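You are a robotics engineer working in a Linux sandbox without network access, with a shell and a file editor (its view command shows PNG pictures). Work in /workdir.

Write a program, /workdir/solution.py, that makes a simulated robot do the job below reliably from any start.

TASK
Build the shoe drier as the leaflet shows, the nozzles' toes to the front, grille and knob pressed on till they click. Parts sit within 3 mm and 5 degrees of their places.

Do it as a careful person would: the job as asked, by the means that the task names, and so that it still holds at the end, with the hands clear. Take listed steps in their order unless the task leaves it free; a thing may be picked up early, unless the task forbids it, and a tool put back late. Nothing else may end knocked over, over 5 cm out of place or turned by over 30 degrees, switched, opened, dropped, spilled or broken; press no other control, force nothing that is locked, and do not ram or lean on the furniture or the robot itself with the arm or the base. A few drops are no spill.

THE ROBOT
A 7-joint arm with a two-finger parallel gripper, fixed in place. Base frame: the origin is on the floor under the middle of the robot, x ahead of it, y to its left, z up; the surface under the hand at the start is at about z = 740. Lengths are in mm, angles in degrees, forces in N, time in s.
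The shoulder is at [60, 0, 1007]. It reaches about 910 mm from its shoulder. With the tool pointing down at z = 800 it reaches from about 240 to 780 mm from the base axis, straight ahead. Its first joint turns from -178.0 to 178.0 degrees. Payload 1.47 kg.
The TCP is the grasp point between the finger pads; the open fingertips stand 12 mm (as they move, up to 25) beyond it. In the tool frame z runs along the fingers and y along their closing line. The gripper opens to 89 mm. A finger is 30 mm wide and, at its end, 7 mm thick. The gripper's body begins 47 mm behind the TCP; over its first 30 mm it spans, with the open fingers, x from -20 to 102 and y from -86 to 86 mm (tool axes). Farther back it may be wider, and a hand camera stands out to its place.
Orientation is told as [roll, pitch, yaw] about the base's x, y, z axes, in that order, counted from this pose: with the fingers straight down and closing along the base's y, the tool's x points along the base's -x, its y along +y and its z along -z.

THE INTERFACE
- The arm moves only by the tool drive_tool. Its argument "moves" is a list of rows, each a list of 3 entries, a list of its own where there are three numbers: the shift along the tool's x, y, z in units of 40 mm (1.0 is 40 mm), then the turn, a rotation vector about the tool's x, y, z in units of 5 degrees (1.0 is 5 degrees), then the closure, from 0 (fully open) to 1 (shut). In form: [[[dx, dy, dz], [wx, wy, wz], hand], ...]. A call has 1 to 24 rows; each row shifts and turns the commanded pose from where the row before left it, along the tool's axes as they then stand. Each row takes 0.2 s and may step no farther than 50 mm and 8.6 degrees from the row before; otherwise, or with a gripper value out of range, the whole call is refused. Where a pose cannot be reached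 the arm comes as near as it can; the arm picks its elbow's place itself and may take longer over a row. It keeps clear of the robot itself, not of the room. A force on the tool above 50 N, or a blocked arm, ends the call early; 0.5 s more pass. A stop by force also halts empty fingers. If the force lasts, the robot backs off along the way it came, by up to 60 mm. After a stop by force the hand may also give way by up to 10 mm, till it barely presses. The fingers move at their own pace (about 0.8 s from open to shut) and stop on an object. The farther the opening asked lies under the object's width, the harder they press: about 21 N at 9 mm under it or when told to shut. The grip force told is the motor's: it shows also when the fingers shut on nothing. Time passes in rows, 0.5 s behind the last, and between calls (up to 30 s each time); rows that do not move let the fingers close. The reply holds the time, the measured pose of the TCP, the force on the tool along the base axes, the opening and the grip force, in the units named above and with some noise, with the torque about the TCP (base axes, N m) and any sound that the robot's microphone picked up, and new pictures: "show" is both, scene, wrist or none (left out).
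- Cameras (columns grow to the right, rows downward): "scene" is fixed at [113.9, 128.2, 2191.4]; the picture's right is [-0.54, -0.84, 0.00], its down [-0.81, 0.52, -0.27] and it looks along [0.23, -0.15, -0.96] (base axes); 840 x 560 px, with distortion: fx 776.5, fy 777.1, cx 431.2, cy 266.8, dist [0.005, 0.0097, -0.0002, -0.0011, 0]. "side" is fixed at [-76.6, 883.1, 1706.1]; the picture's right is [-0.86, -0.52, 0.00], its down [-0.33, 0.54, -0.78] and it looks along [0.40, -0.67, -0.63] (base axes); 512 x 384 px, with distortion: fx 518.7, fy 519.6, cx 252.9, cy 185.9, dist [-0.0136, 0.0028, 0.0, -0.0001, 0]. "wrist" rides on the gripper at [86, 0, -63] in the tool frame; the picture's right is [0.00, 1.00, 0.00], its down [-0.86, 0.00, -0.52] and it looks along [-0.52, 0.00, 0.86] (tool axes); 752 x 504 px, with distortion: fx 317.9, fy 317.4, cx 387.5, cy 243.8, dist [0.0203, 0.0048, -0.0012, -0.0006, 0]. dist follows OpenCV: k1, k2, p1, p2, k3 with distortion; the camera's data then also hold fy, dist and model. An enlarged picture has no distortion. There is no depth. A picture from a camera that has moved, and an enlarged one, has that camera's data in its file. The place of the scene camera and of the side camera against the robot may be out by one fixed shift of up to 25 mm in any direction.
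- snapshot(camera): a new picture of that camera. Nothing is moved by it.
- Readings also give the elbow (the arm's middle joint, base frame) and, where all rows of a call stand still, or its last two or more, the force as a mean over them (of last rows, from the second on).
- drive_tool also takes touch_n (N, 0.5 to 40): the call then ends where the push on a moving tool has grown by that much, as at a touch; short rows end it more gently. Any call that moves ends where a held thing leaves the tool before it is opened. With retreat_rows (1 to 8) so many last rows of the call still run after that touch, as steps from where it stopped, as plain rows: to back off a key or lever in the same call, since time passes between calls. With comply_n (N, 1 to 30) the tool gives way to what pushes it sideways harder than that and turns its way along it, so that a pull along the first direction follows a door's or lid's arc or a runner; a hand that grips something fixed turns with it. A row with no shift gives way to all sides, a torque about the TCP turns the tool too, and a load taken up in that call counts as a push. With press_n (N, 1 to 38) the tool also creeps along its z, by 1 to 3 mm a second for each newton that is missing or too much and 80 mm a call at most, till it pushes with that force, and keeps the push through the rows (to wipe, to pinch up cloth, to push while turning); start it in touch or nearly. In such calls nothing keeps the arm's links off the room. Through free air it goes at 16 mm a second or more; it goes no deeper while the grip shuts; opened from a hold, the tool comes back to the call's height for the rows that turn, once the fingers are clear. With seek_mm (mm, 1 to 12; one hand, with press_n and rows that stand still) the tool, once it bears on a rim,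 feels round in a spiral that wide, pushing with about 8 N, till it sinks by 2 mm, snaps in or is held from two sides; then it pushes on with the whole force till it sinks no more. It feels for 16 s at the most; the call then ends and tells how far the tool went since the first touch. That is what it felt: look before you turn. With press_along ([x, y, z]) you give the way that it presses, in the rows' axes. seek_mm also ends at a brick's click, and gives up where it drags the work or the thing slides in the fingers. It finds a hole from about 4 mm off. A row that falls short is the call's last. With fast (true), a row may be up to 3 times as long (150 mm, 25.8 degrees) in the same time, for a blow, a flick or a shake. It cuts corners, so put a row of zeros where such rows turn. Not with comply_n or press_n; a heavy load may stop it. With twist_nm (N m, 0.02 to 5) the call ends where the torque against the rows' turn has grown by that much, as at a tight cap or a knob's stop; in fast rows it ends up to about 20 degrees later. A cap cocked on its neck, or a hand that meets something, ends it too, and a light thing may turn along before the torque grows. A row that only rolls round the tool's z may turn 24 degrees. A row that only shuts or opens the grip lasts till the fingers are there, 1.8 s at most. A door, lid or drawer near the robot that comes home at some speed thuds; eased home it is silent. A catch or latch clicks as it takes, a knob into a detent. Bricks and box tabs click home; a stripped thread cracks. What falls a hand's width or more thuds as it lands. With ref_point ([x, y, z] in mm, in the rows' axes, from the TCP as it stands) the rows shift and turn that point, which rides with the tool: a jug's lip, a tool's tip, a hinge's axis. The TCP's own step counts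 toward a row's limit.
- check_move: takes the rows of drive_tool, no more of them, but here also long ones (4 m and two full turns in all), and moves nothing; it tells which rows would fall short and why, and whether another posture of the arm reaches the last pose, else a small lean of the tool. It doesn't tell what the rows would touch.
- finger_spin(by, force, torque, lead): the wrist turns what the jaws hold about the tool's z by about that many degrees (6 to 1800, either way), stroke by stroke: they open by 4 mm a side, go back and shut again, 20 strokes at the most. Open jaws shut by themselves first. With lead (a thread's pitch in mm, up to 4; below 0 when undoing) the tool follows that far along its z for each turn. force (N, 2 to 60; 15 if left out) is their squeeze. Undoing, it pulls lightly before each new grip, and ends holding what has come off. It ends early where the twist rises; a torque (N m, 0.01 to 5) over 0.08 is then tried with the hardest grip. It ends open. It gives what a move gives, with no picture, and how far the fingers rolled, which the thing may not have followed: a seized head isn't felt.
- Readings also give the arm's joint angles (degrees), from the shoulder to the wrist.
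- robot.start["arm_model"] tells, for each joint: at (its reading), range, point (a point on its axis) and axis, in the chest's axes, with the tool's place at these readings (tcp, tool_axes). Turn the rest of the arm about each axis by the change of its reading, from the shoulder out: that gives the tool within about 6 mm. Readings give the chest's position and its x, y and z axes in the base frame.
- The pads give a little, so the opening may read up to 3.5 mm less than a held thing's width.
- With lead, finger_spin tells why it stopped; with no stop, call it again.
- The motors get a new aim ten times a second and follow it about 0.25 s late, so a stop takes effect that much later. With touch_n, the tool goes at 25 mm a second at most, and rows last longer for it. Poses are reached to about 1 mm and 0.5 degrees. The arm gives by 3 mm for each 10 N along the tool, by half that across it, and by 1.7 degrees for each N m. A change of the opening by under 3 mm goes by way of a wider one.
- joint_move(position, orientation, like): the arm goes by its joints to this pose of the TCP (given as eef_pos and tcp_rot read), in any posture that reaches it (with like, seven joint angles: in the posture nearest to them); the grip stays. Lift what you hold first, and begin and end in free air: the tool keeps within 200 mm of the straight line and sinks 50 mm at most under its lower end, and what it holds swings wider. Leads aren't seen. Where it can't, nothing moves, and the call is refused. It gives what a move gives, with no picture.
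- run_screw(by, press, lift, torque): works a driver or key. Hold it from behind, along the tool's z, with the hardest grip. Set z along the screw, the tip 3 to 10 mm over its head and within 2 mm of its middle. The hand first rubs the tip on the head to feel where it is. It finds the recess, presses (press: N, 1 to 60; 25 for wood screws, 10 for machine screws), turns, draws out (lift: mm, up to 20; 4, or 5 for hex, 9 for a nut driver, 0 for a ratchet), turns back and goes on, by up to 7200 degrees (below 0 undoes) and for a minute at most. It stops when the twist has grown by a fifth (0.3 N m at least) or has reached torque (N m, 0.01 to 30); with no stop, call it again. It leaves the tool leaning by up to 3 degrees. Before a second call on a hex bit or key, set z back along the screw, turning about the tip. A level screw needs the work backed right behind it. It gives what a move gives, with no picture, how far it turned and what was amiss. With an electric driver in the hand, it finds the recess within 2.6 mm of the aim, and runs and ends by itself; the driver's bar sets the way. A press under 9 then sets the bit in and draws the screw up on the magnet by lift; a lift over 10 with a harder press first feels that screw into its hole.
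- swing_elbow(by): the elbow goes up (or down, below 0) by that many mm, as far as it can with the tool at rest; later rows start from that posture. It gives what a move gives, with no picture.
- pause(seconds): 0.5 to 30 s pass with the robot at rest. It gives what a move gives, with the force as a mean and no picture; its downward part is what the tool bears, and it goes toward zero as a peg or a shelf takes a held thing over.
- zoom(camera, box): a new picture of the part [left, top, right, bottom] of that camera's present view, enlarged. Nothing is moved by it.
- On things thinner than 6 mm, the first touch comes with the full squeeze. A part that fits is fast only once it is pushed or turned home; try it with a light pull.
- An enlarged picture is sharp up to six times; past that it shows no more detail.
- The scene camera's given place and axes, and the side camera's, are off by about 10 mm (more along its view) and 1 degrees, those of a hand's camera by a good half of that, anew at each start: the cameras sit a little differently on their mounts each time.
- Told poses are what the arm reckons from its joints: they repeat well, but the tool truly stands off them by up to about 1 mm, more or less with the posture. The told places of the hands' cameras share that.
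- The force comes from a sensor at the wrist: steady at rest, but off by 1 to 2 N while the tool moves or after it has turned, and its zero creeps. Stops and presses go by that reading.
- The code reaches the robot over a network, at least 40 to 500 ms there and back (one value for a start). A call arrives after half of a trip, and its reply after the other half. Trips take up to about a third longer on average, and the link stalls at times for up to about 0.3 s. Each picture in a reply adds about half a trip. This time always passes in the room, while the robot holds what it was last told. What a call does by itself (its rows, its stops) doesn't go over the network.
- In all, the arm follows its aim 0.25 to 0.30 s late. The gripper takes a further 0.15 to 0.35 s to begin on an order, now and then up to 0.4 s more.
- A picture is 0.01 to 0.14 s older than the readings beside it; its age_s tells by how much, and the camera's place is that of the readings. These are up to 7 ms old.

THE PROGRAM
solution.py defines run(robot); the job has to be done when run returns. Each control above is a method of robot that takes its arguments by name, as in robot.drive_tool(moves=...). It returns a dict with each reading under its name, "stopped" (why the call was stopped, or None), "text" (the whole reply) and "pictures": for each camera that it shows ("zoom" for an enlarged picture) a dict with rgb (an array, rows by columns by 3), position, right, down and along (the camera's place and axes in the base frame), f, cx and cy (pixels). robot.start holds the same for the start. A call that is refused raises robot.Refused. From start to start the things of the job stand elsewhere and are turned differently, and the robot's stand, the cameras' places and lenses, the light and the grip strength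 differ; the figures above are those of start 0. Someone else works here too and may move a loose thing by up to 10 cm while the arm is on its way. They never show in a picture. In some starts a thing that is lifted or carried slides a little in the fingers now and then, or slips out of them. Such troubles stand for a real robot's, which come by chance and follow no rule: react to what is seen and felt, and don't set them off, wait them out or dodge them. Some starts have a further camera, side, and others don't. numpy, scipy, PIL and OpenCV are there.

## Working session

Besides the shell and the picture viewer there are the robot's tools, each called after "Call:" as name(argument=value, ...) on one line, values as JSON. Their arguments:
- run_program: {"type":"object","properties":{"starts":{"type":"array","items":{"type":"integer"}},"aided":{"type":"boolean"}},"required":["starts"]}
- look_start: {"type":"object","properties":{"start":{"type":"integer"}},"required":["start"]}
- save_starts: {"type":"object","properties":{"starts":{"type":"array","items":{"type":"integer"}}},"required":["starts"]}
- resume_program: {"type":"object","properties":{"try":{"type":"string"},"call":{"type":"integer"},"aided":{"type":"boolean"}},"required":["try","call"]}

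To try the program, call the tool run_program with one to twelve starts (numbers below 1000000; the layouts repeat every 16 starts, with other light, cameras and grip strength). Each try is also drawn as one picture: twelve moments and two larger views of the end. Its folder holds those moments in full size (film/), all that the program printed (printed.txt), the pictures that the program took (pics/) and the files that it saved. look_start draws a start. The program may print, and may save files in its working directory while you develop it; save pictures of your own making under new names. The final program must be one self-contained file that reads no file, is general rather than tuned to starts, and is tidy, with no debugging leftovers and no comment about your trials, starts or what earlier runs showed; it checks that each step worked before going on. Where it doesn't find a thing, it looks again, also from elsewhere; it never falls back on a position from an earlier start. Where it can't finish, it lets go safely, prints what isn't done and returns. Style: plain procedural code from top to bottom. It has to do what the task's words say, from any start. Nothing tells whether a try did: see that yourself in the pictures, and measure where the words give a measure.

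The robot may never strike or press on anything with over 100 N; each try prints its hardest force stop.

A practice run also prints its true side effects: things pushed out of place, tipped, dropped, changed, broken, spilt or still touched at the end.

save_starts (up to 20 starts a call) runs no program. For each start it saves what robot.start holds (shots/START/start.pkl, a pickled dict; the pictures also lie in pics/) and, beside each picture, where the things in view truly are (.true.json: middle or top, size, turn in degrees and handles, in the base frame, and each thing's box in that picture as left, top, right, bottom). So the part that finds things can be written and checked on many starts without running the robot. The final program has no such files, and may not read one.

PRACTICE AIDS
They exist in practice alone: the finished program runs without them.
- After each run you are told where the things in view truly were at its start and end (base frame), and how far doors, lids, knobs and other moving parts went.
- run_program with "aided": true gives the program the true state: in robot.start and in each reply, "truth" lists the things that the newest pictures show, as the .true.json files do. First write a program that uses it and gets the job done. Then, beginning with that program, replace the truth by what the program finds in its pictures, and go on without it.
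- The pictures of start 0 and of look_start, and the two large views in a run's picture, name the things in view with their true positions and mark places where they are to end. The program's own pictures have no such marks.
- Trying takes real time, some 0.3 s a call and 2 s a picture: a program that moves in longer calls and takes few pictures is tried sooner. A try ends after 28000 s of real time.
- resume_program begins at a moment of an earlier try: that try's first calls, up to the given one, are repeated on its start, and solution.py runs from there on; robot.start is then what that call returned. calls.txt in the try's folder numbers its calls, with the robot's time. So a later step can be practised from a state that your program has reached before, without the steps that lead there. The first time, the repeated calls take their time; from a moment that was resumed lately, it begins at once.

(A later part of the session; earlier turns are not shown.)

```bash
cd /workdir; cat src/g_act.py
```

```text
# ---------------------------------------------------------------- keeping track of the parts

def forget(cell, part):
    cell["parts"] = [other for other in cell["parts"] if other is not part]


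def all_known(cell):
    return not any(missing(cell, kind) for kind in KIT)


def review(cell, views):
    """Forget the loose parts that the views should show and don't. True if all are still there."""
    count = len(cell["parts"])
    for part in cell["parts"]:
        kind, pose, others = part["kind"], part["pose"], obstacles(cell, [part])
        near = best_views(views, middle_of(kind, pose), others, 3)
        if part["place"] is None and edge_match(kind, pose, near, others)[1] > 45:
            if likeness(kind, pose, near, others) < 0.45 and fitted(kind, pose, near, others, 1.5)[0] < 0.42:
                trace("GONE", kind, pose[:3, 3], likeness(kind, pose, near, others), shot(near[0], [(kind, pose)], others))
                forget(cell, part)
    return len(cell["parts"]) == count


def survey(cell):
    """Look over the bench for the parts that are not known, from elsewhere if some don't show."""
    set_width(cell, FULL_WIDTH)
    views = []
    for aside, height in ((0, 380), (-100, 310), (100, 310)):
        views += bench_views(cell, aside, height)
        if not cell["parts"]:
            find_leaflet(cell, views)
        review(cell, views)
        find_parts(cell, views)
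        trace("SURVEY", len(views), {kind: missing(cell, kind) for kind in KIT if missing(cell, kind)})
        if all_known(cell):
            return


def look_round(cell, point):
    """Bring what is known up to date: round a point first, over the whole bench if need be."""
    set_width(cell, FULL_WIDTH)
    views = views_round(cell, point, 90, 330)
    review(cell, views)
    find_in_seat(cell, views)
    if not all_known(cell):
        find_parts(cell, views)
    trace("ROUND", len(views), {kind: missing(cell, kind) for kind in KIT if missing(cell, kind)})
    if not all_known(cell):
        survey(cell)


def unspun(kind, pose, like):
    """The pose of a round part, turned about its axis to be nearest to another."""
    return pose if kind in PERIODS else moved_to(swing(like[:3, 2], pose[:3, 2]) @ like, pose[:3, 3])


def twins(kind, pose):
    """The poses in which a part looks the same as in this one."""
    ends = [np.eye(4)] + [shift(0, 0, HEIGHTS[kind]) @ turn("x", 180)] * (kind in TWO_ENDED)
    return np.array([squared(kind, pose) @ end @ turn("z", yaw)
                     for end in ends for yaw in range(0, 360, PERIODS.get(kind, 15))])


def offset(part, goal):
    """How far a part is from a goal, in mm and in degrees."""
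    kind, pose = part["kind"], part["pose"]
    return (norm(middle_of(kind, pose) - middle_of(kind, goal)),
            min(norm(spin_of(inv(twin) @ unspun(kind, pose, twin))) for twin in twins(kind, goal)))


def see_part(cell, part, earlier=()):
    """Measure a part from where the hand is, helped by earlier views. If it isn't there, it is forgotten."""
    kind, pose, others = part["kind"], part["pose"], obstacles(cell, [part])
    view = take_view(cell, middle_of(kind, pose), 75)
    seen = fitted(kind, pose, [view, *earlier], others, 2)[1]
    seen = refine(kind, seen, [view], (1, 1, 0, 0, 0, 1), others=others)
    score = likeness(kind, seen, [view], others)
    trace("see", kind, score, seen[:3, 3] - pose[:3, 3], angle_between(seen[:3, 2], pose[:3, 2]), shot(view, [(kind, seen)]))
    part["pose"] = unspun(kind, seen, pose)
    if score < 0.5:
        forget(cell, part)
    return score >= 0.5


# ---------------------------------------------------------------- taking a part

def holding(cell):
    return -6 < cell["reply"]["width"] - cell["span"] < 4


def let_go(cell):
    set_width(cell, max(cell["span"], cell["reply"]["width"]) + MARGIN)
    cell["held"] = None
    drive(cell, [backed(cell["tool"], LIFT)], step=15)


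def pick(cell, part, index, views):
    """Look at the part from close by, take it and lift it. True if it is in the hand."""
    kind = part["kind"]
    grasp, cell["span"] = GRASPS[kind]["poses"][index], GRASPS[kind]["widths"][index]
    part["pose"], cell["width"] = squared(kind, part["pose"]), min(cell["span"] + MARGIN, FULL_WIDTH)
    planned = part["pose"] @ grasp
    cell["failed"].append(planned)
    if not (travel(cell, backed(planned, LIFT)) and see_part(cell, part, views)):
        return False
    goal = part["pose"] @ grasp
    if close(goal, planned, 5, 8):
        free = postures(cell, [goal, backed(goal, LIFT)], WRIST_REACH + 6)[1].all()
    else:
        free = np.isfinite(efforts(cell, skyline(cell, [part]), goal[None], np.array([cell["span"]]))[0])
    if not free:
        trace("NO: the part is not as planned")
        return False
    drive(cell, [backed(goal, LIFT - 15)], step=15)
    if not drive(cell, [goal], step=5, touch_n=6) and norm((goal - cell["tool"])[:3, 3]) > 2:
        drive(cell, [backed(goal, LIFT)], step=15)
        return False
    set_width(cell, cell["span"] - 12)
    stand(cell, 2)
    miss = inv(cell["tool"]) @ goal
    trace("closed", cell["reply"]["width"], cell["span"], miss[:3, 3], spin_of(miss), cell["reply"]["force"], cell["reply"]["gripper_force"])
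    cell["held"] = part
    cell["grip"] = shift(miss[0, 3], 0, miss[2, 3]) @ turn("y", spin_of(miss)[1]) @ inv(grasp)
    if holding(cell) and drive(cell, [backed(cell["tool"], LIFT)], step=12) and holding(cell):
        cell["failed"].pop()
        return True
    let_go(cell)
    return False


def see_grip(cell):
    """Measure how the part sits between the pads. False if it doesn't show there."""
    kind, others, fits = cell["held"]["kind"], obstacles(cell), []
    view = take_view(cell, middle_of(kind, cell["tool"] @ cell["grip"]), 18 + norm(np.ptp(SKINS[kind], axis=0)) / 2)
    tool = cell["tool"]
    for slide, swivel in ((0.2, 0), (1.5, 0), (5, 0), (10, 0), (6, -20), (6, 20), (6, -45), (6, 45)):
        spread = slide, 0.6, slide, 0.5, 2 * slide, 0.5
        fit = search(kind, tool @ turn("y", swivel) @ cell["grip"], [view], spread, tool, others)
        fit = refine(kind, fit, [view], spread, tool, others, (4, 3, 2))
        fits.append((likeness(kind, fit, [view], others) - 0.025 * np.sqrt(slide) - 0.002 * abs(swivel), fit))
        if len(fits) > 2 and ranked(fits)[0][0] > (0.8 if slide == 5 else 0.55):
            break
    score, fit = ranked(fits)[0]
    trace("grip", kind, [f[0] for f in fits], (inv(tool) @ fit)[:3, 3] - cell["grip"][:3, 3], spin_of(inv(tool) @ fit @ inv(cell["grip"])), shot(view, [(kind, fit)]))
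    if score > 0.45:
        cell["grip"] = unspun(kind, inv(tool) @ fit, cell["grip"])
    return score > 0.45


# ---------------------------------------------------------------- leaving a part

# The opening with which the fingertips press on a part; they are shut for the others.
PRESS_WIDTHS = {"collar": 41, "air tube": 22, "riser": 22}


def see_seat(cell, place):
    """Where the seat is, as seen from the same place as the part that is to go there; or None."""
    view, held = take_view(cell), placed(cell["tool"] @ cell["grip"], SHAPES[cell["held"]["kind"]])
    seat, goal = SEATS[place], cell["base"] @ SEATS[place]["pose"]
    if seat["kind"] in ("riser", "nozzle"):
        mouth = goal[:3, 3] + seat["depth"] * UP
        under = min((part for part in cell["parts"] if part["place"] is not None),
                    key=lambda part: norm(apply(part["pose"], HEIGHTS[part["kind"]] * UP) - mouth))
        kind, pose, others = under["kind"], under["pose"], obstacles(cell, [under]) + held
        spread = 1.5, 1.5, 0.3, 0.1, 0.1, 0
    else:
        kind, pose, spread = "base", cell["base"], (1.5, 1.5, 0.7, 0.15, 0.15, 0.4)
        others = held + [body for part in cell["parts"] if part is not cell["held"]
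                         for body in placed(part["pose"], SHAPES[part["kind"]])]
    seen = refine(kind, search(kind, pose, [view], spread, others=others), [view], spread, others=others)
    share, count = edge_match(kind, seen, [view], others)
    trace("seat", kind, share, count, (seen @ inv(pose) @ goal - goal)[:3, 3], spin_of(seen @ inv(pose)), shot(view, [(kind, seen)], others))
    # The less of it is in sight, the less this one look counts against what was known before.
    trust = np.clip((share * count - 45) / 45, 0, 1)
    return between(goal, seen @ inv(pose) @ goal, trust) if share > 0.4 or count < 70 else None


def best_tool(cell, goals):
    """The easiest tool pose that has the held part in one of the goal poses, or None."""
    maps, tools = skyline(cell, []), np.reshape(goals, (-1, 4, 4)) @ inv(cell["grip"])
    for allowance in (1, 3):
        cost = efforts(cell, maps, shift(0, 0, allowance) @ tools, np.full(len(tools), cell["span"]))
        if np.isfinite(cost).any():
            return tools[(cost - close(cell["tool"], tools, 90, 20)).argmin()]
    return None


def carry(cell, goals, height):
    """Bring the held part over one of the goal poses, and give that pose; or None."""
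    for _ in range(3):
        tool = best_tool(cell, goals)
        if tool is None:
            trace("NO TOOL")
            return None
        goal, over = tool @ cell["grip"], shift(0, 0, height) @ tool
        arrived = drive(cell, [over], step=15) if close(cell["tool"], over, 40, 25) else travel(cell, over)
        if not (arrived and holding(cell) and see_grip(cell)):
            return None
        if close(tool, goal @ inv(cell["grip"]), 4, 5):
            return goal
    return None


def lower(cell, goal, depth):
    """Lower the held part to the goal till it bears. Gives how far above the goal it stopped."""
    tool = goal @ inv(cell["grip"])
    if drive(cell, [shift(0, 0, depth + 12) @ tool, shift(0, 0, depth + 3) @ tool], step=5, touch_n=8):
        drive(cell, [shift(0, 0, -3.5) @ tool], step=1.6, touch_n=6)
    trace("lowered", (cell["tool"] - tool)[:3, 3], cell["reply"]["force"], bool(cell["reply"]["stopped"]))
    return height_over(cell, goal)


def height_over(cell, goal):
    return (cell["tool"] @ cell["grip"] - goal)[2, 3]


def put_down(cell, goals):
    """Leave the held part on the mat in one of these poses. True if it is seen to rest there."""
    part, goal = cell["held"], carry(cell, goals, 35)
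    if goal is None or lower(cell, goal, 3) > 6 or not holding(cell):
        return False
    part["pose"] = goal
    let_go(cell)
    return see_part(cell, part)


def press_home(cell, part, force):
    """Press on the top of a part, from the pose over it in which the hand is."""
    kind, start = part["kind"], cell["tool"]
    set_width(cell, PRESS_WIDTHS.get(kind, 0))
    tips = apply(start, skin(finger_solids(cell["width"]), 5))
    top = apply(part["pose"], (-17, 0, 58)) if kind == "nozzle" else middle_of(kind, part["pose"]) + HEIGHTS[kind] / 2 * UP
    tool = shift(*(top - tips[tips[:, 2] < tips[:, 2].min() + 3].mean(0))) @ start
    if drive(cell, [shift(0, 0, 6) @ tool], step=5, touch_n=6):
        drive(cell, [shift(0, 0, -12) @ tool], step=1.2, touch_n=force)
    trace("pressed", (cell["tool"] - tool)[:3, 3], cell["reply"]["force"], bool(cell["reply"]["stopped"]))
    drive(cell, [shift(0, 0, 10) @ tool, start], step=8)
    set_width(cell, cell["span"] + MARGIN)


def insert(cell, place):
    """Guide the held part into its seat. Gives the seat's pose if the part went all the way in."""
    kind, depth = SEATS[place]["kind"], SEATS[place]["depth"]
    expected = cell["base"] @ SEATS[place]["pose"]
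    for attempt in range(3):
        goal = carry(cell, twins(kind, expected), depth + 35)
        seen = None if goal is None else see_seat(cell, place)
        if seen is None:
            return None
        goal, cell["clicked"] = seen @ inv(expected) @ goal, False
        if lower(cell, goal, depth) > 4 and attempt and holding(cell):
            stand(cell, 8, press_n=8, seek_mm=3, press_along=(-cell["tool"][2, :3]).tolist())
            trace("sought", height_over(cell, goal))
        if not holding(cell):
            return None
        if height_over(cell, goal) < (6 if kind in CLICKING else 3) or cell["clicked"]:
            return seen
        drive(cell, [shift(0, 0, depth + 35 - height_over(cell, goal)) @ cell["tool"]], step=8)
    return None


def fit_on(cell, place):
    """Put the held part on the drier. True if it is seen to sit there, and has clicked if it should."""
    part, goal = cell["held"], insert(cell, place)
    if goal is None:
        return False
    part["pose"] = goal
    let_go(cell)
    for force in (8, 14, 22, None):
        if not see_part(cell, part):
            return False
        gap, angle = offset(part, goal)
        trace("LEFT", place, gap, angle)
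        if gap < 3 and angle < 4 and (cell["clicked"] or part["kind"] not in CLICKING):
            part.update(place=place, pose=goal)
            return True
        if gap > 10 or angle > 20 or not force:
            return False
        press_home(cell, part, force)
        part["pose"] = goal


def free_hand(cell):
    """Set down whatever the hand still holds, and forget where that part was."""
    part = cell["held"]
    if part and holding(cell):
        drive(cell, [shift(0, 0, 15) @ cell["tool"]], step=10)
        for stance in ("standing", "lying"):
            if cell["held"] and holding(cell):
                put_down(cell, [twins(part["kind"], pose) for pose in way_stations(cell, part, stance)])
    if cell["held"] and holding(cell):
        # How it sits in the fingers is not known, so the mat is found by touch.
        for spot in free_spots(cell, part):
            tool = moved_to(turn("z", heading(spot) + 180) @ POINTING_DOWN, spot + 20 * UP)
            if travel(cell, shift(0, 0, 110) @ tool):
                drive(cell, [tool], step=4, touch_n=4)
                break
    if cell["held"]:
        let_go(cell)
        forget(cell, part)


# ---------------------------------------------------------------- the job

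def advance(cell, place, looked_round):
    """Make one move toward filling a seat. True if the move came off."""
    kind, goal = SEATS[place]["kind"], cell["base"] @ SEATS[place]["pose"]
    loose = [part for part in cell["parts"] if part["kind"] == kind and part["place"] is None]
    way = best_plan(cell, loose, goal)
    if way is None:
        trace("NO PLAN", place)
        for part in loose:
            forget(cell, part)
        look_round(cell, (loose[0]["pose"] if loose else goal)[:3, 3])
        return False
    part = way["part"]
    trace("PLAN", place, part["kind"], part["pose"][:3, 3], way["cost"], angle_between(GRASPS[part["kind"]]["poses"][way["grasp"]][:3, 2], -UP), way["station"] is not None)
    middle, cell["width"] = middle_of(part["kind"], part["pose"]), FULL_WIDTH
    views = look(cell, middle, middle + 320 * UP)
    done = (looked_round or review(cell, views)) and pick(cell, part, way["grasp"], views) and see_grip(cell)
    if done:
        done = fit_on(cell, place) if way["station"] is None else put_down(cell, twins(part["kind"], way["station"]))
    if not done:
        trace("FAILED")
        free_hand(cell)
        look_round(cell, np.append(cell["tool"][:2, 3], cell["bench"][2, 3]))
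    return done


def inspect(cell):
    """Look at the drier from three sides for parts that have left it, and for nozzles that sit awry."""
    set_width(cell, FULL_WIDTH)
    views = views_round(cell, apply(cell["base"], (0, 0, 110)), 170, 300, 190)
    for part in cell["parts"]:
        kind, others = part["kind"], obstacles(cell, [part])
        if part["place"] is None:
            continue
        goal = cell["base"] @ SEATS[part["place"]]["pose"]
        if edge_match(kind, goal, views, others)[1] > 45:
            score, part["pose"] = fitted(kind, goal, views, others, 1.5)
            gap, angle = offset(part, goal)
            trace("INSPECT", part["place"], kind, spin_of(inv(goal) @ part["pose"]), score, gap, angle)
            if score < 0.3:
                forget(cell, part)
            elif kind == "nozzle" and (gap > 3 or angle > 4.5):
                part["place"] = None
    trace("views", [shot(view, [(part["kind"], part["pose"]) for part in cell["parts"]], obstacles(cell)) for view in views])


def build(cell):
    """Fill the seats in the leaflet's order, for as long as that gets on."""
    moves, failures = np.zeros((2, len(SEATS)))
    survey(cell)
    done = True
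    while empty_seats(cell):
        place = empty_seats(cell)[0]
        if moves[place] > 14 or failures[place] > 7:
            return
        moves[place] += 1
        done = advance(cell, place, looked_round=not done)
        failures[place] += not done
        if not empty_seats(cell) or not done and failures[place] == 3:
            inspect(cell)


def run(robot):
    cell = new_cell(robot)
    if not any(find_base(cell) and calibrate(cell) for _ in range(2)):
        print("Not done: the drier's base was not found, so nothing is built.")
        return
    try:
        build(cell)
    except robot.Refused as refusal:
        print("The robot refused a move:", refusal)
        free_hand(cell)
    drive(cell, [raised(cell, cell["tool"], cell["bench"][2, 3] + 330)[0]])
    left = [SEATS[place]["kind"] for place in empty_seats(cell)]
    print("Not done, still to be fitted: " + ", ".join(left) if left else "The shoe drier is built.")
```

View /workdir/dev/o1.png

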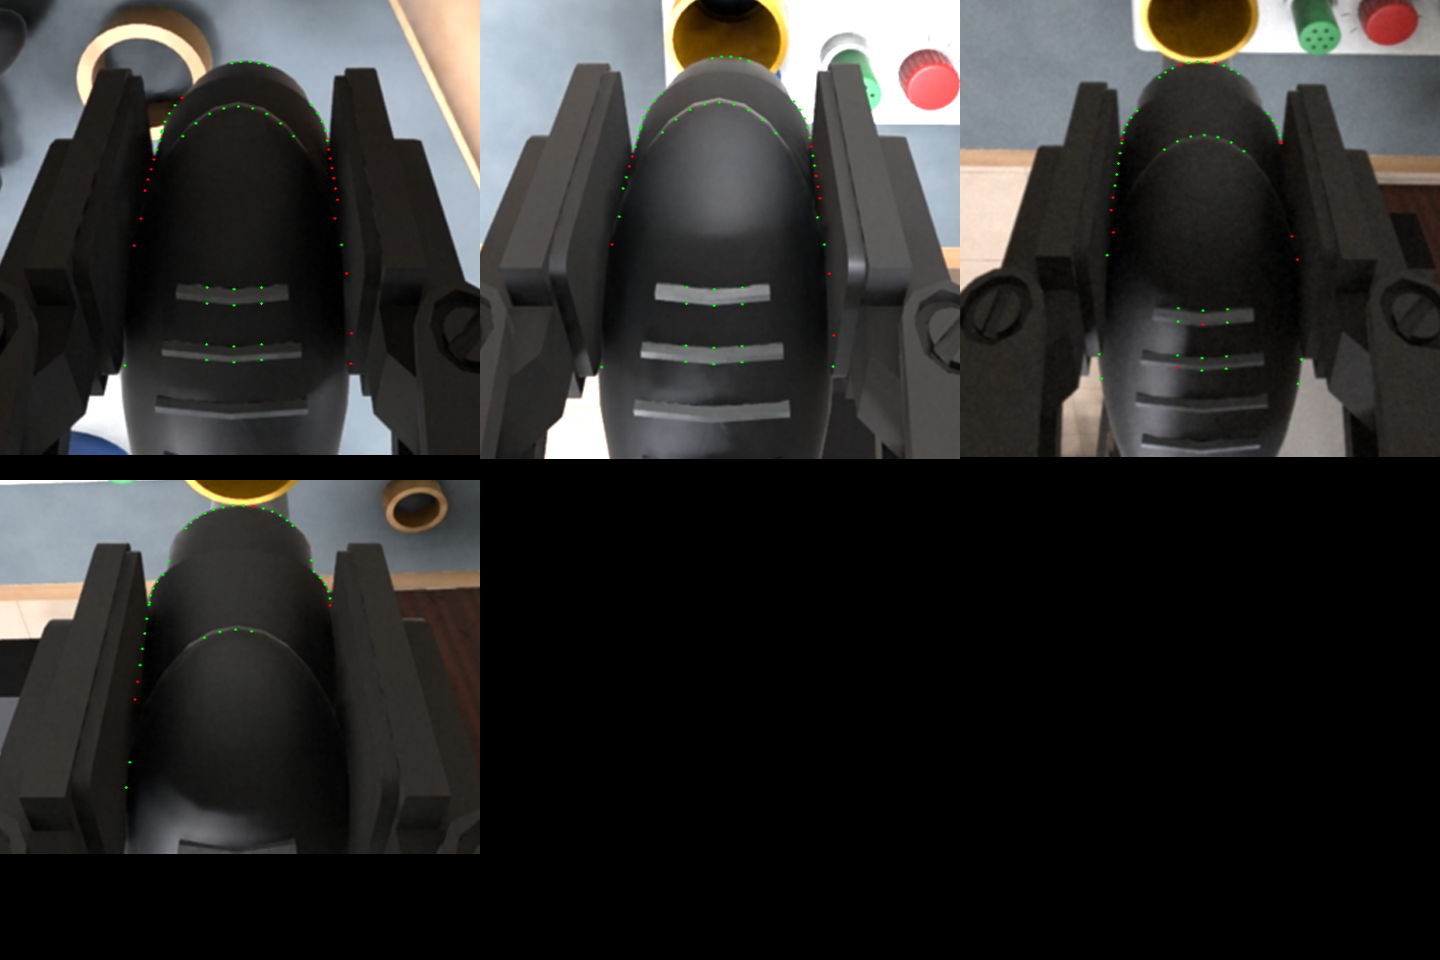

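```bash
cd /workdir; cat src/a_geom.py src/c_arm.py
```

```text
"""Build the shoe drier in the leaflet's order, by sight and by touch.

Lengths are in mm, angles in degrees and forces in N; a pose is a 4 x 4 matrix.
"""
import itertools
import re

import cv2
import numpy as np
from numpy.linalg import inv, norm
from scipy.optimize import least_squares
from scipy.spatial import KDTree
from scipy.spatial.transform import Rotation


# ---------------------------------------------------------------- poses

def shift(x, y, z):
    pose = np.eye(4)
    pose[:3, 3] = x, y, z
    return pose


def turn(axes, angles):
    pose = np.eye(4)
    pose[:3, :3] = Rotation.from_euler(axes, angles, degrees=True).as_matrix()
    return pose


def spin(vector):
    pose = np.eye(4)
    pose[:3, :3] = Rotation.from_rotvec(vector, degrees=True).as_matrix()
    return pose


def spin_of(pose):
    return Rotation.from_matrix(pose[..., :3, :3]).as_rotvec(degrees=True)


def moved_to(pose, point):
    return shift(*(point - pose[:3, 3])) @ pose


def close(a, b, mm, degrees):
    change = inv(a) @ b
    return (norm(change[..., :3, 3], axis=-1) < mm) & (norm(spin_of(change), axis=-1) < degrees)


def apply(pose, points):
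    return np.asarray(points, float) @ pose[:3, :3].T + pose[:3, 3]


def unit(vectors):
    return vectors / np.maximum(norm(vectors, axis=-1, keepdims=True), 1e-9)


def heading(vector):
    return np.degrees(np.arctan2(vector[..., 1], vector[..., 0]))


def wrapped(angle):
    return (angle + 180) % 360 - 180


def angle_between(a, b):
    return np.degrees(np.arccos(np.clip(unit(a) @ unit(b), -1, 1)))


def swing(a, b):
    """The shortest turn that takes direction a to direction b."""
    return spin(unit(np.cross(a, b)) * angle_between(a, b))


def grid(*axes):
    return np.stack(np.meshgrid(*axes, indexing="ij"), -1).astype(float)


# ---------------------------------------------------------------- solids

# A solid's form lists the groups of axes in which it is round.
BOX, ROUND, EGG = ([0], [1], [2]), ([0, 1], [2]), ([0, 1, 2],)


def solid(form, pose, half, bore=0):
    return {"form": form, "pose": pose, "half": np.array(half, float), "bore": bore}


def cylinder(radius, low, high, bore=0, at=(0, 0)):
    return solid(ROUND, shift(*at, (low + high) / 2), (radius, radius, (high - low) / 2), bore)


def block(xs, ys, zs):
    ends = np.array([xs, ys, zs], float)
    return solid(BOX, shift(*ends.mean(1)), np.ptp(ends, axis=1) / 2)


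def placed(pose, solids):
    return [dict(body, pose=pose @ body["pose"]) for body in solids]


def local(body, points):
    return (points - body["pose"][:3, 3]) @ body["pose"][:3, :3]


def distance(solids, points, within=1e4):
    """Distance of each point from the nearest solid (negative inside), up to `within`."""
    nearest = np.full(points.shape[:-1], float(within))
    flat = points.reshape(-1, 3)
    low, high = flat.min(0, initial=1e6) - within, flat.max(0, initial=-1e6) + within
    for body in solids:
        middle, extent = body["pose"][:3, 3], np.abs(body["pose"][:3, :3]) @ body["half"]
        if (middle + extent < low).any() or (middle - extent > high).any():
            continue
        q, half = local(body, points), body["half"]
        if body["form"] == EGG:
            scale = norm(q / half, axis=-1) + 1e-9
            gap = scale * (scale - 1) / (norm(q / half ** 2, axis=-1) + 1e-9)
        else:
            gaps = np.array([norm(q[..., axes], axis=-1) - half[axes[0]] for axes in body["form"]])
            if body["bore"]:
                gaps[0] = np.maximum(gaps[0], body["bore"] - half[0] - gaps[0])
            gap = norm(np.maximum(gaps, 0), axis=0) + np.minimum(gaps.max(0), 0)
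        nearest = np.minimum(nearest, gap)
    return nearest


def passage(start, way):
    """Where lines enter and leave the unit ball."""
    a, b = (way * way).sum(-1) + 1e-12, (start * way).sum(-1)
    root = np.sqrt(np.maximum(b * b - a * ((start * start).sum(-1) - 1), 0))
    return (-b - root) / a, (-b + root) / a


def crossing(body, points, ends):
    """Where the lines from the points to their ends enter and leave a solid, its bore included."""
    start, half = local(body, points), body["half"] - 0.2
    way = local(body, ends) - start
    spans = np.array([passage(start[..., axes] / half[axes], way[..., axes] / half[axes])
                      for axes in body["form"]])
    return np.maximum(spans[:, 0].max(0), 0), np.minimum(spans[:, 1].min(0), 1)


def hidden(solids, points, eye):
    """Which of the points the solids hide from the eye."""
    covered = np.zeros(len(points), bool)
    for body in solids:
        first, last = crossing(body, points, eye)
        through = last > first
        if body["bore"]:
            start, end = (local(body, at)[..., :2] / (body["bore"] + 0.2) for at in (points, eye))
            enter, leave = passage(start, end - start)
            through &= (first < enter) | (last > leave)
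        covered |= through
    return covered


# An edge is an array of points, each paired with a second one a little farther along it.

def circle(radius, height, at=(0, 0)):
    angles = np.linspace(0, 2 * np.pi, int(np.clip(3 * radius, 6, 48)), endpoint=False)
    angles = angles[:, None] + [0, 0.01]
    return np.stack([at[0] + radius * np.cos(angles), at[1] + radius * np.sin(angles),
                     np.full(angles.shape, height)], -1)


def line(a, b, step=3):
    a, b = np.array(a, float), np.array(b, float)
    count = int(np.clip(norm(b - a) / step, 2, 30))
    along = (np.arange(count)[:, None] + [0.5, 0.55]) / count
    return a + along[..., None] * (b - a)


def edges_of(body, eye):
    """The creases of a solid, and its contour as seen from the eye."""
    half, eye = body["half"], local(body, eye)
    if body["form"] == BOX:
        corners = np.array(list(itertools.product((-1, 1), repeat=3)))
        edges = [line(a * half, b * half) for a, b in itertools.combinations(corners, 2)
                 if (a != b).sum() == 1]
    elif body["form"] == ROUND:
        edges = [circle(radius, z) for radius in (half[0], body["bore"]) if radius
                 for z in (-half[2], half[2])]
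        if norm(eye[:2]) > half[0]:
            aside = np.arccos(half[0] / norm(eye[:2]))
            for angle in np.arctan2(eye[1], eye[0]) + np.array([-aside, aside]):
                x, y = half[0] * np.cos(angle), half[0] * np.sin(angle)
                edges.append(line((x, y, -half[2]), (x, y, half[2])))
    else:
        near = min(1 / norm(eye / half), 0.9)
        rim = circle(20 * np.sqrt(1 - near ** 2), 20 * near) / 20
        edges = [apply(swing(np.array([0, 0, 1.0]), eye / half), rim) * half]
    return apply(body["pose"], np.concatenate(edges))


def skin(solids, step):
    """Points spread over the surfaces of the solids."""
    points = []
    for body in solids:
        cube = grid(*[np.linspace(-1, 1, int(np.ceil(2 * half / step)) + 1) for half in body["half"]])
        cube = cube[np.abs(cube).max(-1) == 1]
        for axes in body["form"]:
            cube[:, axes] = unit(cube[:, axes]) * np.abs(cube[:, axes]).max(1, keepdims=True)
        cube *= body["half"]
        points.append(apply(body["pose"], cube[norm(cube[:, :2], axis=1) >= body["bore"]]))
    return np.concatenate(points)


# ---------------------------------------------------------------- the arm

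WRIST_REACH = 640


def arm_at(cell, joints):
    """The joints' points and axes and the tool's pose, for each row of joint angles."""
    model, count = cell["arm"], len(joints)
    frame = np.tile(cell["chest"], (count, 1, 1))
    points, axes = np.zeros((2, count, 7, 3))
    for i in range(7):
        point, axis = np.array(model["point"][i]), unit(np.array(model["axis"][i]))
        points[:, i] = frame[:, :3, :3] @ point + frame[:, :3, 3]
        axes[:, i] = frame[:, :3, :3] @ axis
        step = np.tile(np.eye(4), (count, 1, 1))
        step[:, :3, :3] = Rotation.from_rotvec(
            np.outer(joints[:, i] - model["at"][i], axis), degrees=True).as_matrix()
        step[:, :3, 3] = point - step[:, :3, :3] @ point
        frame = frame @ step
    tool = shift(*model["tcp"])
    tool[:3, :3] = Rotation.from_matrix(np.transpose(model["tool_axes"])).as_matrix()
    return points, axes, frame @ tool


def postures(cell, poses, reach=WRIST_REACH):
    """Elbow-up joint angles for each pose, and whether they reach it with some room to spare."""
    poses = np.array(poses)
    shoulder = apply(cell["chest"], cell["arm"]["point"][0])
    low, high = np.transpose(cell["arm"]["range"])
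    along, across = poses[:, :3, 2], poses[:, :3, 0]
    level = across + (along - UP) * across[:, 2:] / np.maximum(1 - along[:, 2:], 0.1)
    joints = np.tile([0, 10, 0, 100, 0, 70, 0.0], (len(poses), 1))
    joints[:, 0] = heading(poses[:, :3, 3] - 200 * along - shoulder)
    joints[:, 6] = wrapped(joints[:, 0] - heading(level))
    for _ in range(18):
        points, axes, tool = arm_at(cell, joints)
        twist = np.radians(spin_of(poses[:, :3, :3] @ tool[:, :3, :3].transpose(0, 2, 1)))
        miss = np.hstack([poses[:, :3, 3] - tool[:, :3, 3], 200 * twist])
        rates = np.concatenate([np.cross(axes, tool[:, None, :3, 3] - points), 200 * axes], -1)
        step = (rates @ np.linalg.solve(rates.transpose(0, 2, 1) @ rates + 100 * np.eye(6),
                                        miss[..., None]))[..., 0]
        joints += np.degrees(step) / np.maximum(np.abs(step).max(1, keepdims=True) / 0.3, 1)
    wrist = points[:, 5] - shoulder
    reached = ((norm(miss, axis=1) < 1) & (joints > low + 3).all(1) & (joints < high - 3).all(1)
               & (np.abs(joints[:, 2::2]) < (70, 100, 160)).all(1) & (joints[:, 1] > -50) & (np.abs(joints[:, 5]) > 10)
               & (norm(wrist, axis=1) < reach) & (norm(wrist[:, :2], axis=1) > 140))
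    return joints, reached


def arm_balls(cell, joints):
    """Centres of balls, 50 mm in radius, that cover the forearm and the wrist."""
    points, axes, tool = arm_at(cell, np.atleast_2d(joints))
    balls = [tool[:, :3, 3] - back * tool[:, :3, 2] for back in (180, 220, 250)]
    balls += [points[:, 5] - back * axes[:, 4] + side * axes[:, 5]
              for back in (0, 60, 120) for side in (-45, 0, 45)]
    balls += [points[:, 5] - back * axes[:, 4] for back in (180, 240, 300)]
    return np.stack(balls, 1)


def obstacles(cell, but=()):
    solids = (placed(cell["bench"], BENCH + placed(cell["leaflet"], LEAFLET))
              + placed(cell["base"], SHAPES["base"]))
    for part in cell["parts"]:
        if not any(part is other for other in (*but, cell["held"])):
            solids += placed(part["pose"], SHAPES[part["kind"]])
    return solids


def swept(poses, points):
    poses = np.array(poses)
    return points @ poses[:, :3, :3].transpose(0, 2, 1) + poses[:, None, :3, 3]


def note(cell, reply):
    cell["reply"] = reply
    cell["tool"] = shift(*(reply["eef_pos"] + cell["bias"])) @ turn("xyz", reply["tcp_rot"]) @ POINTING_DOWN
    # A catch snaps or clicks as it takes, and pops as it comes undone.
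    for sound in re.findall("snap|click|pop", str(reply.get("heard"))):
        cell["clicked"] = sound != "pop"
    return reply


def between(a, b, share):
    pose = a @ spin(share * spin_of(inv(a) @ b))
    return moved_to(pose, a[:3, 3] + share * (b[:3, 3] - a[:3, 3]))


def drive(cell, poses, step=40, **options):
    """Move through the poses. True if the tool got to the last of them."""
    track = [cell["tool"]]
    for pose in poses:
        start = track[-1]
        change = inv(start) @ pose
        count = int(max(norm(change[:3, 3]) / step, norm(spin_of(change)) / 8)) + 1
        track += [between(start, pose, (i + 1) / count) for i in range(count)]
    # A short last row brings the tool in gently and exactly.
    last = norm(track[-1][:3, 3] - track[-2][:3, 3])
    if last > 6:
        track.insert(-1, between(track[-2], track[-1], 1 - 2.5 / last))
    closure = 1 - cell["width"] / FULL_WIDTH
    changes = [inv(a) @ b for a, b in zip(track, track[1:])]
    rows = [[(c[:3, 3] / 40).tolist(), (spin_of(c) / 5).tolist(), closure] for c in changes]
    for first in range(0, len(rows), 24):
        if note(cell, cell["robot"].drive_tool(moves=rows[first:first + 24], **options))["stopped"]:
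            return False
        if not close(cell["tool"], track[min(first + 24, len(rows))], 6, 4):
            return False
    return True


def stand(cell, rows=1, **options):
    row = [[0, 0, 0], [0, 0, 0], 1 - cell["width"] / FULL_WIDTH]
    return note(cell, cell["robot"].drive_tool(moves=[row] * rows, **options))


def set_width(cell, width):
    cell["width"] = float(np.clip(width, 0, FULL_WIDTH))
    return stand(cell)["width"]


def raised(cell, pose, height):
    """The pose lifted to a height, and drawn in as far as the arm needs to reach it."""
    pose = shift(0, 0, max(height - pose[2, 3], 0)) @ pose
    outward = unit(pose[:3, 3] * (1, 1, 0)) * np.sign(norm(pose[:2, 3]) - 480)
    options = [shift(*(-back * outward)) @ pose for back in range(0, 200, 20)]
    joints, reached = postures(cell, options)
    return options[reached.argmax()], joints[reached.argmax()]


def route(cell, goal):
    """The lowest way to the goal that passes well over everything: its first pose and its postures; or None."""
    outline = skin(finger_solids(cell["width"]) + body_solids(), 14)
    if cell["held"]:
        outline = np.vstack([outline, apply(cell["grip"], skin(SHAPES[cell["held"]["kind"]], 10))])
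    solids, start = obstacles(cell), cell["tool"]
    room = distance(solids, swept([start, goal], outline), 30).min(1)
    for level in range(105, 420, 25):
        ends = []
        for pose in (start, goal):
            hang = pose[2, 3] - apply(pose, outline)[:, 2].min()
            ends.append(raised(cell, pose, cell["bench"][2, 3] + level + hang))
        (up, first), (over, last) = ends
        joints = np.linspace(first, last, 25)
        arc = arm_at(cell, joints)[2]
        legs = [[between(a, b, share) for share in np.linspace(0, 1, 9)]
                for a, b in ((start, up), (goal, over))]
        if (all(distance(solids, swept(leg, outline), 30).min() > min(gap - 2, 6)
                for leg, gap in zip(legs, room))
                and distance(solids, swept(arc, outline), 30).min() > 18
                and distance(solids, arm_balls(cell, joints), 80).min() > 60):
            return up, first, last
    return None


def swing_arm(cell, joints):
    """Go to a posture by the joints; if the robot declines that, by rows along the same path."""
    arc = arm_at(cell, np.linspace(cell["reply"]["joint angles"], joints, 12))[2]
    angles = Rotation.from_matrix((arc[-1] @ POINTING_DOWN)[:3, :3]).as_euler("xyz", degrees=True)
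    try:
        return not note(cell, cell["robot"].joint_move(
            position=arc[-1, :3, 3].tolist(), orientation=angles.tolist(), like=joints.tolist()))["stopped"]
    except cell["robot"].Refused as refusal:
        trace("STOPPED refused", refusal)
        return drive(cell, arc[1:])


def travel(cell, goal):
    """Go up, over and down to the goal. True if the tool got there."""
    way = route(cell, goal)
    if way is None:
        trace("NO ROUTE")
        return False
    up, first, last = way
    stages = np.linspace(first, last, int(abs(last - first)[0] / 60) + 2)[1:]
    if not (drive(cell, [up]) and all(swing_arm(cell, joints) for joints in stages)):
        return False
    return drive(cell, [goal]) or not cell["reply"]["stopped"] and drive(cell, [goal], step=10)
```

```bash
cd /workdir; cat src/d_sight.py
```

```text
# ---------------------------------------------------------------- pictures

BINS = 12

# Ranges of hue, saturation and brightness.
COLOURS = {
    "knob": ((-15, 10), (0.35, 1), (0.08, 2)),
    "cartridge": ((100, 170), (0.22, 1), (0.04, 2)),
    "riser": ((34, 55), (0.55, 1), (0.08, 2)),
    "collar": ((208, 235), (0.3, 1), (0.08, 2)),
    "filter": ((5, 27), (0.1, 1), (0.25, 2)),
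    "air tube": ((0, 360), (0, 0.22), (0.05, 0.62)),
    "grille": ((0, 360), (0, 0.3), (0, 0.3)),
    "nozzle": ((0, 360), (0, 0.3), (0, 0.3)),
    "leaflet": ((0, 360), (0, 0.18), (0.4, 2)),
}


def project(view, points):
    """Pixels of points; those behind the camera fall far outside the picture."""
    q = local(view, points)
    return view["centre"] + view["f"] * q[..., :2] / np.maximum(q[..., 2:], 1)


def in_picture(view, pixels, border=3):
    return ((pixels >= border) & (pixels < np.array(view["image"].shape[1::-1]) - 1 - border)).all(-1)


def pixel_index(view, pixels):
    rows, columns = view["image"].shape[:2]
    return (np.clip(pixels[..., 1] + 0.5, 0, rows - 1).astype(int),
            np.clip(pixels[..., 0] + 0.5, 0, columns - 1).astype(int))


def take_view(cell, point=None, radius=None):
    """A picture from the hand: all that it sees, or enlarged round a point."""
    lens = cell["robot"].start["pictures"]["wrist"]
    size = np.array(lens["rgb"].shape[1::-1])
    middle, half = size / 2, size / 2
    if point is not None:
        q = apply(inv(cell["tool"] @ CAMERA), point)
        half = size * np.clip(lens["f"] * radius / max(q[2], 1) / size[1], 0.1, 0.5)
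        middle = np.clip([lens["cx"], lens["cy"]] + lens["f"] * q[:2] / max(q[2], 1), half, size - half)
    box = np.round([*(middle - half), *(middle + half)]).astype(int).tolist()
    picture = cell["robot"].zoom(camera="wrist", box=box)["pictures"]["zoom"]
    view = as_view(cell, picture, cell["reply"]["width"])
    # The tool's readings are kept in step with the places told for its camera.
    tool = view["told"] @ inv(CAMERA)
    cell["bias"] += 0.2 * (tool - cell["tool"])[:3, 3]
    cell["tool"] = tool
    return view


def colour_masks(image):
    hsv, masks = cv2.cvtColor(image / 255, cv2.COLOR_RGB2HSV), {}
    for kind, ranges in COLOURS.items():
        low, high = np.float32(ranges).T
        above = hsv - low
        above[..., 0] %= 360
        masks[kind] = cv2.inRange(above, np.zeros(3), np.float64(high - low)) > 0
    return masks


def as_view(cell, picture, width):
    told = shift(*picture["position"])
    told[:3, :3] = Rotation.from_matrix(
        np.transpose([picture["right"], picture["down"], picture["along"]])).as_matrix()
    image = cv2.GaussianBlur(np.float32(picture["rgb"] / cell["white"]), (0, 0), 0.8)
    slopes = np.array([cv2.Sobel(image, -1, *order) / 8 for order in ((1, 0), (0, 1))])
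    slopes = np.take_along_axis(slopes, norm(slopes, axis=0).argmax(-1)[None, ..., None], -1)[..., 0]
    # The least slope that counts as an edge grows with the grain and the brightness.
    faint = 2.5 * np.percentile(norm(slopes, axis=0), 35) + 0.008 * image.max(-1) + 0.15
    across, down = np.clip(100 * slopes / faint, -20000, 20000).astype(np.int16)
    edge = cv2.Canny(across, down, 100, 180, L2gradient=True) > 0
    facing = np.arctan2(slopes[1], slopes[0]) / np.pi * BINS
    # For each direction, the distance to the nearest edge that faces it, in quarter pixels.
    gaps = []
    for i in range(BINS):
        alike = edge & (np.abs((facing - i + BINS / 2) % BINS - BINS / 2) < 1.3)
        gaps.append(np.minimum(4 * cv2.distanceTransform(np.uint8(~alike), cv2.DIST_L2, 3), 255))
    pose = told @ cell["mount"]
    return {"told": told, "pose": pose, "f": picture["f"],
            "centre": np.array([picture["cx"], picture["cy"]]) - 0.5,
            "image": image, "faint": faint, "gaps": np.uint8(gaps), "colours": colour_masks(image),
            "fingers": placed(told @ inv(CAMERA), finger_solids(width)) + placed(pose, HOOD)}


def viewpoint(cell, target, eye):
    """A tool pose that puts the camera at or near the eye, looking at the target; or None."""
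    easy = 430 * unit(target * (1, 1, 0)) + (0, 0, max(eye[2], cell["bench"][2, 3] + 380))
    outline = skin(finger_solids(FULL_WIDTH) + body_solids(), 20)
    solids = obstacles(cell)
    for share in np.linspace(0, 1, 6):
        at = eye + share * (easy - eye)
        poses = [shift(*at) @ swing(-UP, target - at) @ turn("z", roll) @ POINTING_DOWN @ inv(CAMERA)
                 for roll in range(0, 360, 15)]
        joints, reached = postures(cell, poses)
        reached &= distance(solids, swept(poses, outline), 50).min(1) > 40
        reached &= distance(solids, arm_balls(cell, joints), 100).min(1) > 80
        effort = norm(spin_of(inv(cell["tool"]) @ poses), axis=1) + 0.6 * np.abs(joints[:, 6])
        if reached.any():
            return poses[np.where(reached, effort, np.inf).argmin()]
    return None


def look(cell, target, eye, radius=None):
    """Go and look at the target. Gives a list: the view, if the camera got there."""
    pose = viewpoint(cell, target, eye)
    if pose is None or not travel(cell, pose):
        return []
    return [take_view(cell, target if radius else None, radius)]


# ---------------------------------------------------------------- fitting shapes to pictures

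SKINS = {kind: np.vstack([skin(solids, 9), (0, 0, 0)]) for kind, solids in SHAPES.items()}
HEIGHTS = {kind: points[:, 2].max() for kind, points in SKINS.items()}


def middle_of(kind, pose):
    return apply(pose, (0, 0, HEIGHTS[kind] / 2))


def nudged(pose, pivot, change):
    """The pose after a shift and a turn (six numbers) in the pivot's frame."""
    return pivot @ shift(*change[:3]) @ spin(change[3:]) @ inv(pivot) @ pose


def pixel_rates(view, points, pivot):
    """How the points' pixels move with each of the six numbers of a nudge."""
    axes = pivot[:3, :3].T[:, None]
    moves = np.concatenate([np.broadcast_to(axes, (3, len(points), 3)),
                            np.radians(np.cross(axes, points - pivot[:3, 3]))])
    return (project(view, points + 0.01 * moves) - project(view, points)) / 0.01


def visible_edges(kind, pose, view, others=()):
    """Points on the edges that the view should show, with their pixels and normals."""
    solids, eye = placed(pose, SHAPES[kind]), view["pose"][:3, 3]
    # Fine marks run together from afar or at a glancing angle.
    face = pose @ (HEAD if kind == "nozzle" else shift(0, 0, HEIGHTS[kind]))
    blurred = (kind in ("filter", "cartridge") and pixels_per_mm(view, pose[:3, 3]) < 1.4
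               or kind != "base" and angle_between(eye - face[:3, 3], face[:3, 2]) > 70)
    edges = [apply(pose, np.concatenate(MARKS[kind]))] if kind in MARKS and not blurred else []
    for body in solids if kind != "base" else []:
        # Edges hardly show where two solids of a part meet, nor where a neck is seen against its plug.
        own, rest = edges_of(body, eye), [other for other in solids if other is not body]
        clear = distance(rest, own[:, 0], 4) > 2.6
        if body is solids[0] and rest:
            clear &= ~hidden(placed(pose, PLUG), own[:, 0], 2 * own[:, 0] - eye) | (local(body, own[:, 0])[:, 2] > 0)
        edges.append(own[clear])
    edges = np.concatenate(edges)
    pixels = project(view, edges)
    keep = in_picture(view, pixels[:, 0]) & ~hidden([*solids, *others], edges[:, 0], eye)
    normals = unit(pixels[keep, 1] - pixels[keep, 0]) @ [[0, 1], [-1, 0]]
    return edges[keep, 0], pixels[keep, 0], normals


def in_the_way(kind, pose, view, others):
    """The fingers and other solids that come near the line of sight to a part."""
    sight = np.linspace(middle_of(kind, pose), view["pose"][:3, 3], 30)
    size = norm(np.ptp(SKINS[kind], axis=0)) / 2 + 10
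    return [body for body in view["fingers"] + list(others) if distance([body], sight, size).min() < size]


def edge_gaps(view, pixels, normals):
    """Distance in pixels to the nearest edge that runs the same way."""
    facing = np.round(heading(normals) / 180 * BINS).astype(int) % BINS
    return view["gaps"][(facing, *pixel_index(view, pixels))] / np.float32(4)


def edge_offsets(view, pixels, normals, reach):
    """How far along each normal the likeliest edge lies, and how clear it is (0: there is none)."""
    steps = np.arange(-np.ceil(reach) - 1, np.ceil(reach) + 1.1, 0.5)
    profile = 0
    for aside in (-1.2, 0, 1.2):
        at = pixels + aside * normals @ [[0, 1], [-1, 0]]
        at = np.float32(at[:, None] + steps[:, None] * normals[:, None])
        profile += cv2.remap(view["image"], at, None, cv2.INTER_CUBIC, borderMode=cv2.BORDER_REPLICATE) / 3
    slope = np.abs(profile[:, 2:] - profile[:, :-2]).max(-1) / view["faint"][pixel_index(view, pixels)][:, None]
    before, peak, after, steps = slope[:, :-2], slope[:, 1:-1], slope[:, 2:], steps[2:-2]
    clear = ((peak >= before) & (peak > after) & (peak > 1)) * peak / (peak + 5)
    best = np.arange(len(pixels)), (clear * np.exp(-(steps / reach) ** 2)).argmax(1)
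    fine = 0.25 * (before - after)[best] / np.minimum((before - 2 * peak + after)[best], -1e-6)
    return np.where(clear[best] > 0, steps[best[1]] + fine, 0), clear[best]


def pixels_per_mm(view, point):
    return view["f"] / max(local(view, point)[2], 1)


def search(kind, pose, views, spread, axes=np.eye(4), others=()):
    """The pose, within about `spread` along and about the axes, whose edges lie best on the pictures'."""
    spread, draws = np.array(spread, float), np.random.default_rng(0)
    blockers = [in_the_way(kind, pose, view, others) for view in views]
    for scale in (1, 0.7, 0.45, 0.3, 0.18, 0.1):
        pivot = moved_to(axes, middle_of(kind, pose))
        changes = draws.normal(size=(400, 6)) * spread * scale * draws.uniform(0.2, 1, (400, 1))
        changes[0] = 0
        scores = np.zeros(len(changes))
        for view, solids in zip(views, blockers):
            points, pixels, normals = visible_edges(kind, pose, view, solids)
            gaps = edge_gaps(view, pixels + np.tensordot(changes, pixel_rates(view, points, pivot), 1), normals)
            slack = max(0.4 * spread[:3].max() * scale * pixels_per_mm(view, pivot[:3, 3]), 1)
            scores += (1 / (1 + (gaps / slack) ** 2)).sum(1)
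        pose = nudged(pose, pivot, changes[scores.argmax()])
    return pose


def refine(kind, pose, views, spread, axes=np.eye(4), others=(), reaches=(3, 2, 1.5)):
    """Settle the pose on the nearest edges, to a fraction of a pixel."""
    blockers = [in_the_way(kind, pose, view, others) for view in views]
    stiffness, total = 1 / np.maximum(spread, 1e-4) ** 2, np.zeros(6)
    for reach in reaches:
        pivot = moved_to(axes, middle_of(kind, pose))
        rows = [np.zeros((0, 8))]
        for view, solids in zip(views, blockers):
            points, pixels, normals = visible_edges(kind, pose, view, solids)
            if len(points):
                rates = (pixel_rates(view, points, pivot) * normals).sum(-1).T
                rows.append(np.column_stack([rates, *edge_offsets(view, pixels, normals, reach)]))
        rows = np.concatenate(rows)
        rates, offsets, change = rows[:, :6], rows[:, 6], np.zeros(6)
        for _ in range(6):
            weighed = rates.T * rows[:, 7] / (1 + (3 * (offsets - rates @ change) / reach) ** 2) ** 1.5
            change = np.linalg.solve(weighed @ rates + np.diag(stiffness), weighed @ offsets - stiffness * total)
        pose, total = nudged(pose, pivot, change), total + change
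    return pose


def edge_match(kind, pose, views, others=()):
    """The share of the expected edge points that the views do show, and how many were expected."""
    hits = [np.zeros(0)]
    for view in views:
        _, pixels, normals = visible_edges(kind, pose, view, in_the_way(kind, pose, view, others))
        slack = max(1.2, 0.7 * pixels_per_mm(view, middle_of(kind, pose)))
        hits.append(edge_gaps(view, pixels, normals) <= slack)
    hits = np.concatenate(hits)
    return hits.sum() / max(len(hits), 1), len(hits)


# ---------------------------------------------------------------- the base and the camera's mount

SPIGOT_TOPS = 821


def spot_base(view, level):
    """The base's pose from its six dark openings, with the spigots' tops near that level; or None."""
    xs = np.arange(-600, 600, 3)
    plane = grid(xs + view["pose"][0, 3], xs + view["pose"][1, 3], [level])[:, :, 0]
    flat = cv2.remap(view["image"].min(-1), np.float32(project(view, plane)), None, cv2.INTER_LINEAR)
    ring = np.abs(norm(grid(range(-7, 8), range(-7, 8)), axis=-1) - 6.5) < 0.5
    around, inside = cv2.erode(flat, np.uint8(ring)), cv2.blur(flat, (3, 3))
    holes = cv2.blur(cv2.dilate(np.maximum(around - inside, 0) / (around + 30), np.ones((4, 4))), (3, 3))
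    best = 0, None
    for yaw in range(0, 360, 2):
        offsets = np.round(apply(turn("z", yaw), [(*at, 0) for at in SPIGOTS + SOCKETS])[:, :2] / 3)
        score = sum(np.roll(holes, -offset.astype(int), (0, 1)) for offset in offsets)
        if score.max() > best[0]:
            best = score.max(), shift(*plane.reshape(-1, 3)[score.argmax()] - 71 * UP) @ turn("z", yaw)
    return base_in(view, best[1], (5, 5, 12, 0, 0, 2)) if best[0] > 0.8 else None


def base_in(view, pose, spread):
    for scale in (1, 0.3):
        pose = search("base", pose, [view], np.multiply(spread, scale))
    pose = refine("base", pose, [view], (5, 5, 5, 1, 1, 2), reaches=(4, 3, 2, 1.5))
    share, count = edge_match("base", pose, [view])
    return pose if share > 0.7 and count > 110 else None


def find_base(cell):
    """Look down from over the bench, in one direction after another, till the base shows."""
    facing = heading(cell["tool"][:3, 3])
    for aside in (0, -35, 35, -70, 70):
        angle = float(wrapped(facing + aside))
        pose = turn("z", angle) @ shift(450, 0, 1130) @ turn("z", 180) @ POINTING_DOWN @ turn("y", 25)
        swing_arm(cell, postures(cell, [pose])[0][0])
        base = spot_base(take_view(cell), SPIGOT_TOPS)
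        if base is not None:
            cell["base"] = cell["bench"] = shift(*base[:3, 3]) @ turn("z", heading(base[:3, 0]))
            return True
    return False


def calibrate(cell):
    """Find the camera's true mount, the colour of the light and the base's exact pose together."""
    target, sightings = apply(cell["base"], (0, 0, 60)), []
    facing = heading(target) + 180
    for yaw, tilt, away in ((0, 31, 330), (60, 5, 300), (120, -5, 310), (0, -5, 270), (-60, 25, 350), (-120, -5, 310)):
        camera = turn("z", facing + yaw) @ POINTING_DOWN @ turn("y", tilt) @ CAMERA
        pose = moved_to(camera, target - away * camera[:3, 2]) @ inv(CAMERA)
        if travel(cell, raised(cell, pose, 0)[0]):
            view = take_view(cell, target, 150)
            seen = spot_base(view, cell["base"][2, 3] + 71)
            if seen is not None:
                sightings.append((view, seen))
    if len(sightings) < 4:
        return False
    marks = np.concatenate(MARKS["base"])[::6, 0]

    def unpack(values):
        return shift(*values[:3]) @ spin(values[3:6]), cell["base"] @ shift(*values[6:9]) @ turn("z", values[9])

    def misses(values):
        mount, base = unpack(values)
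        return np.ravel([project(dict(view, pose=view["told"] @ mount), apply(base, marks))
                         - project(view, apply(seen, marks)) for view, seen in sightings])

    result = least_squares(misses, np.zeros(10), loss="soft_l1", f_scale=0.5)
    if np.median(np.abs(result.fun)) > 0.8:
        return False
    cell["mount"], cell["base"] = unpack(result.x)
    cell["bench"] = cell["base"]
    lid = grid(np.linspace(-8, 8, 3), np.linspace(-120, 120, 25), [45]).reshape(-1, 3)
    shades = np.concatenate([view["image"][pixel_index(view, project(view, apply(seen, lid)))]
                             for view, seen in sightings]) * cell["white"]
    shades = shades[shades.max(1) <= max(235, np.percentile(shades.max(1), 15))]
    cell["white"] = np.median(shades / shades.mean(1, keepdims=True), axis=0)
    return True


def bench_views(cell, aside, height):
    """Views of the whole bench, each taken that far aside from what it shows."""
    stops = [(-150, y) for y in (-420, -210, 0, 210, 420)] + [(50, y) for y in (380, 210, 0, -210, -420)]
    return [view for x, y in stops
            for view in look(cell, *apply(cell["bench"], [(0.7 * x, y, 0), (x, y + aside, height)]))]


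def views_round(cell, point, spread, height, radius=None):
    return [view for angle in (180, 70, -70)
            for view in look(cell, point, point + apply(turn("z", heading(point) + angle), (spread, 0, height)), radius)]


def new_cell(robot):
    chest = shift(*robot.start["chest position"])
    chest[:3, :3] = Rotation.from_matrix(np.transpose(robot.start["chest axes"])).as_matrix()
    cell = {"robot": robot, "arm": robot.start["arm_model"], "chest": chest, "width": FULL_WIDTH,
            "bias": np.zeros(3), "mount": np.eye(4), "white": np.ones(3),
            "leaflet": shift(150, 0, -10) @ turn("y", -58), "parts": [], "held": None, "failed": [], "clicked": False}
    note(cell, robot.start)
    return cell
```

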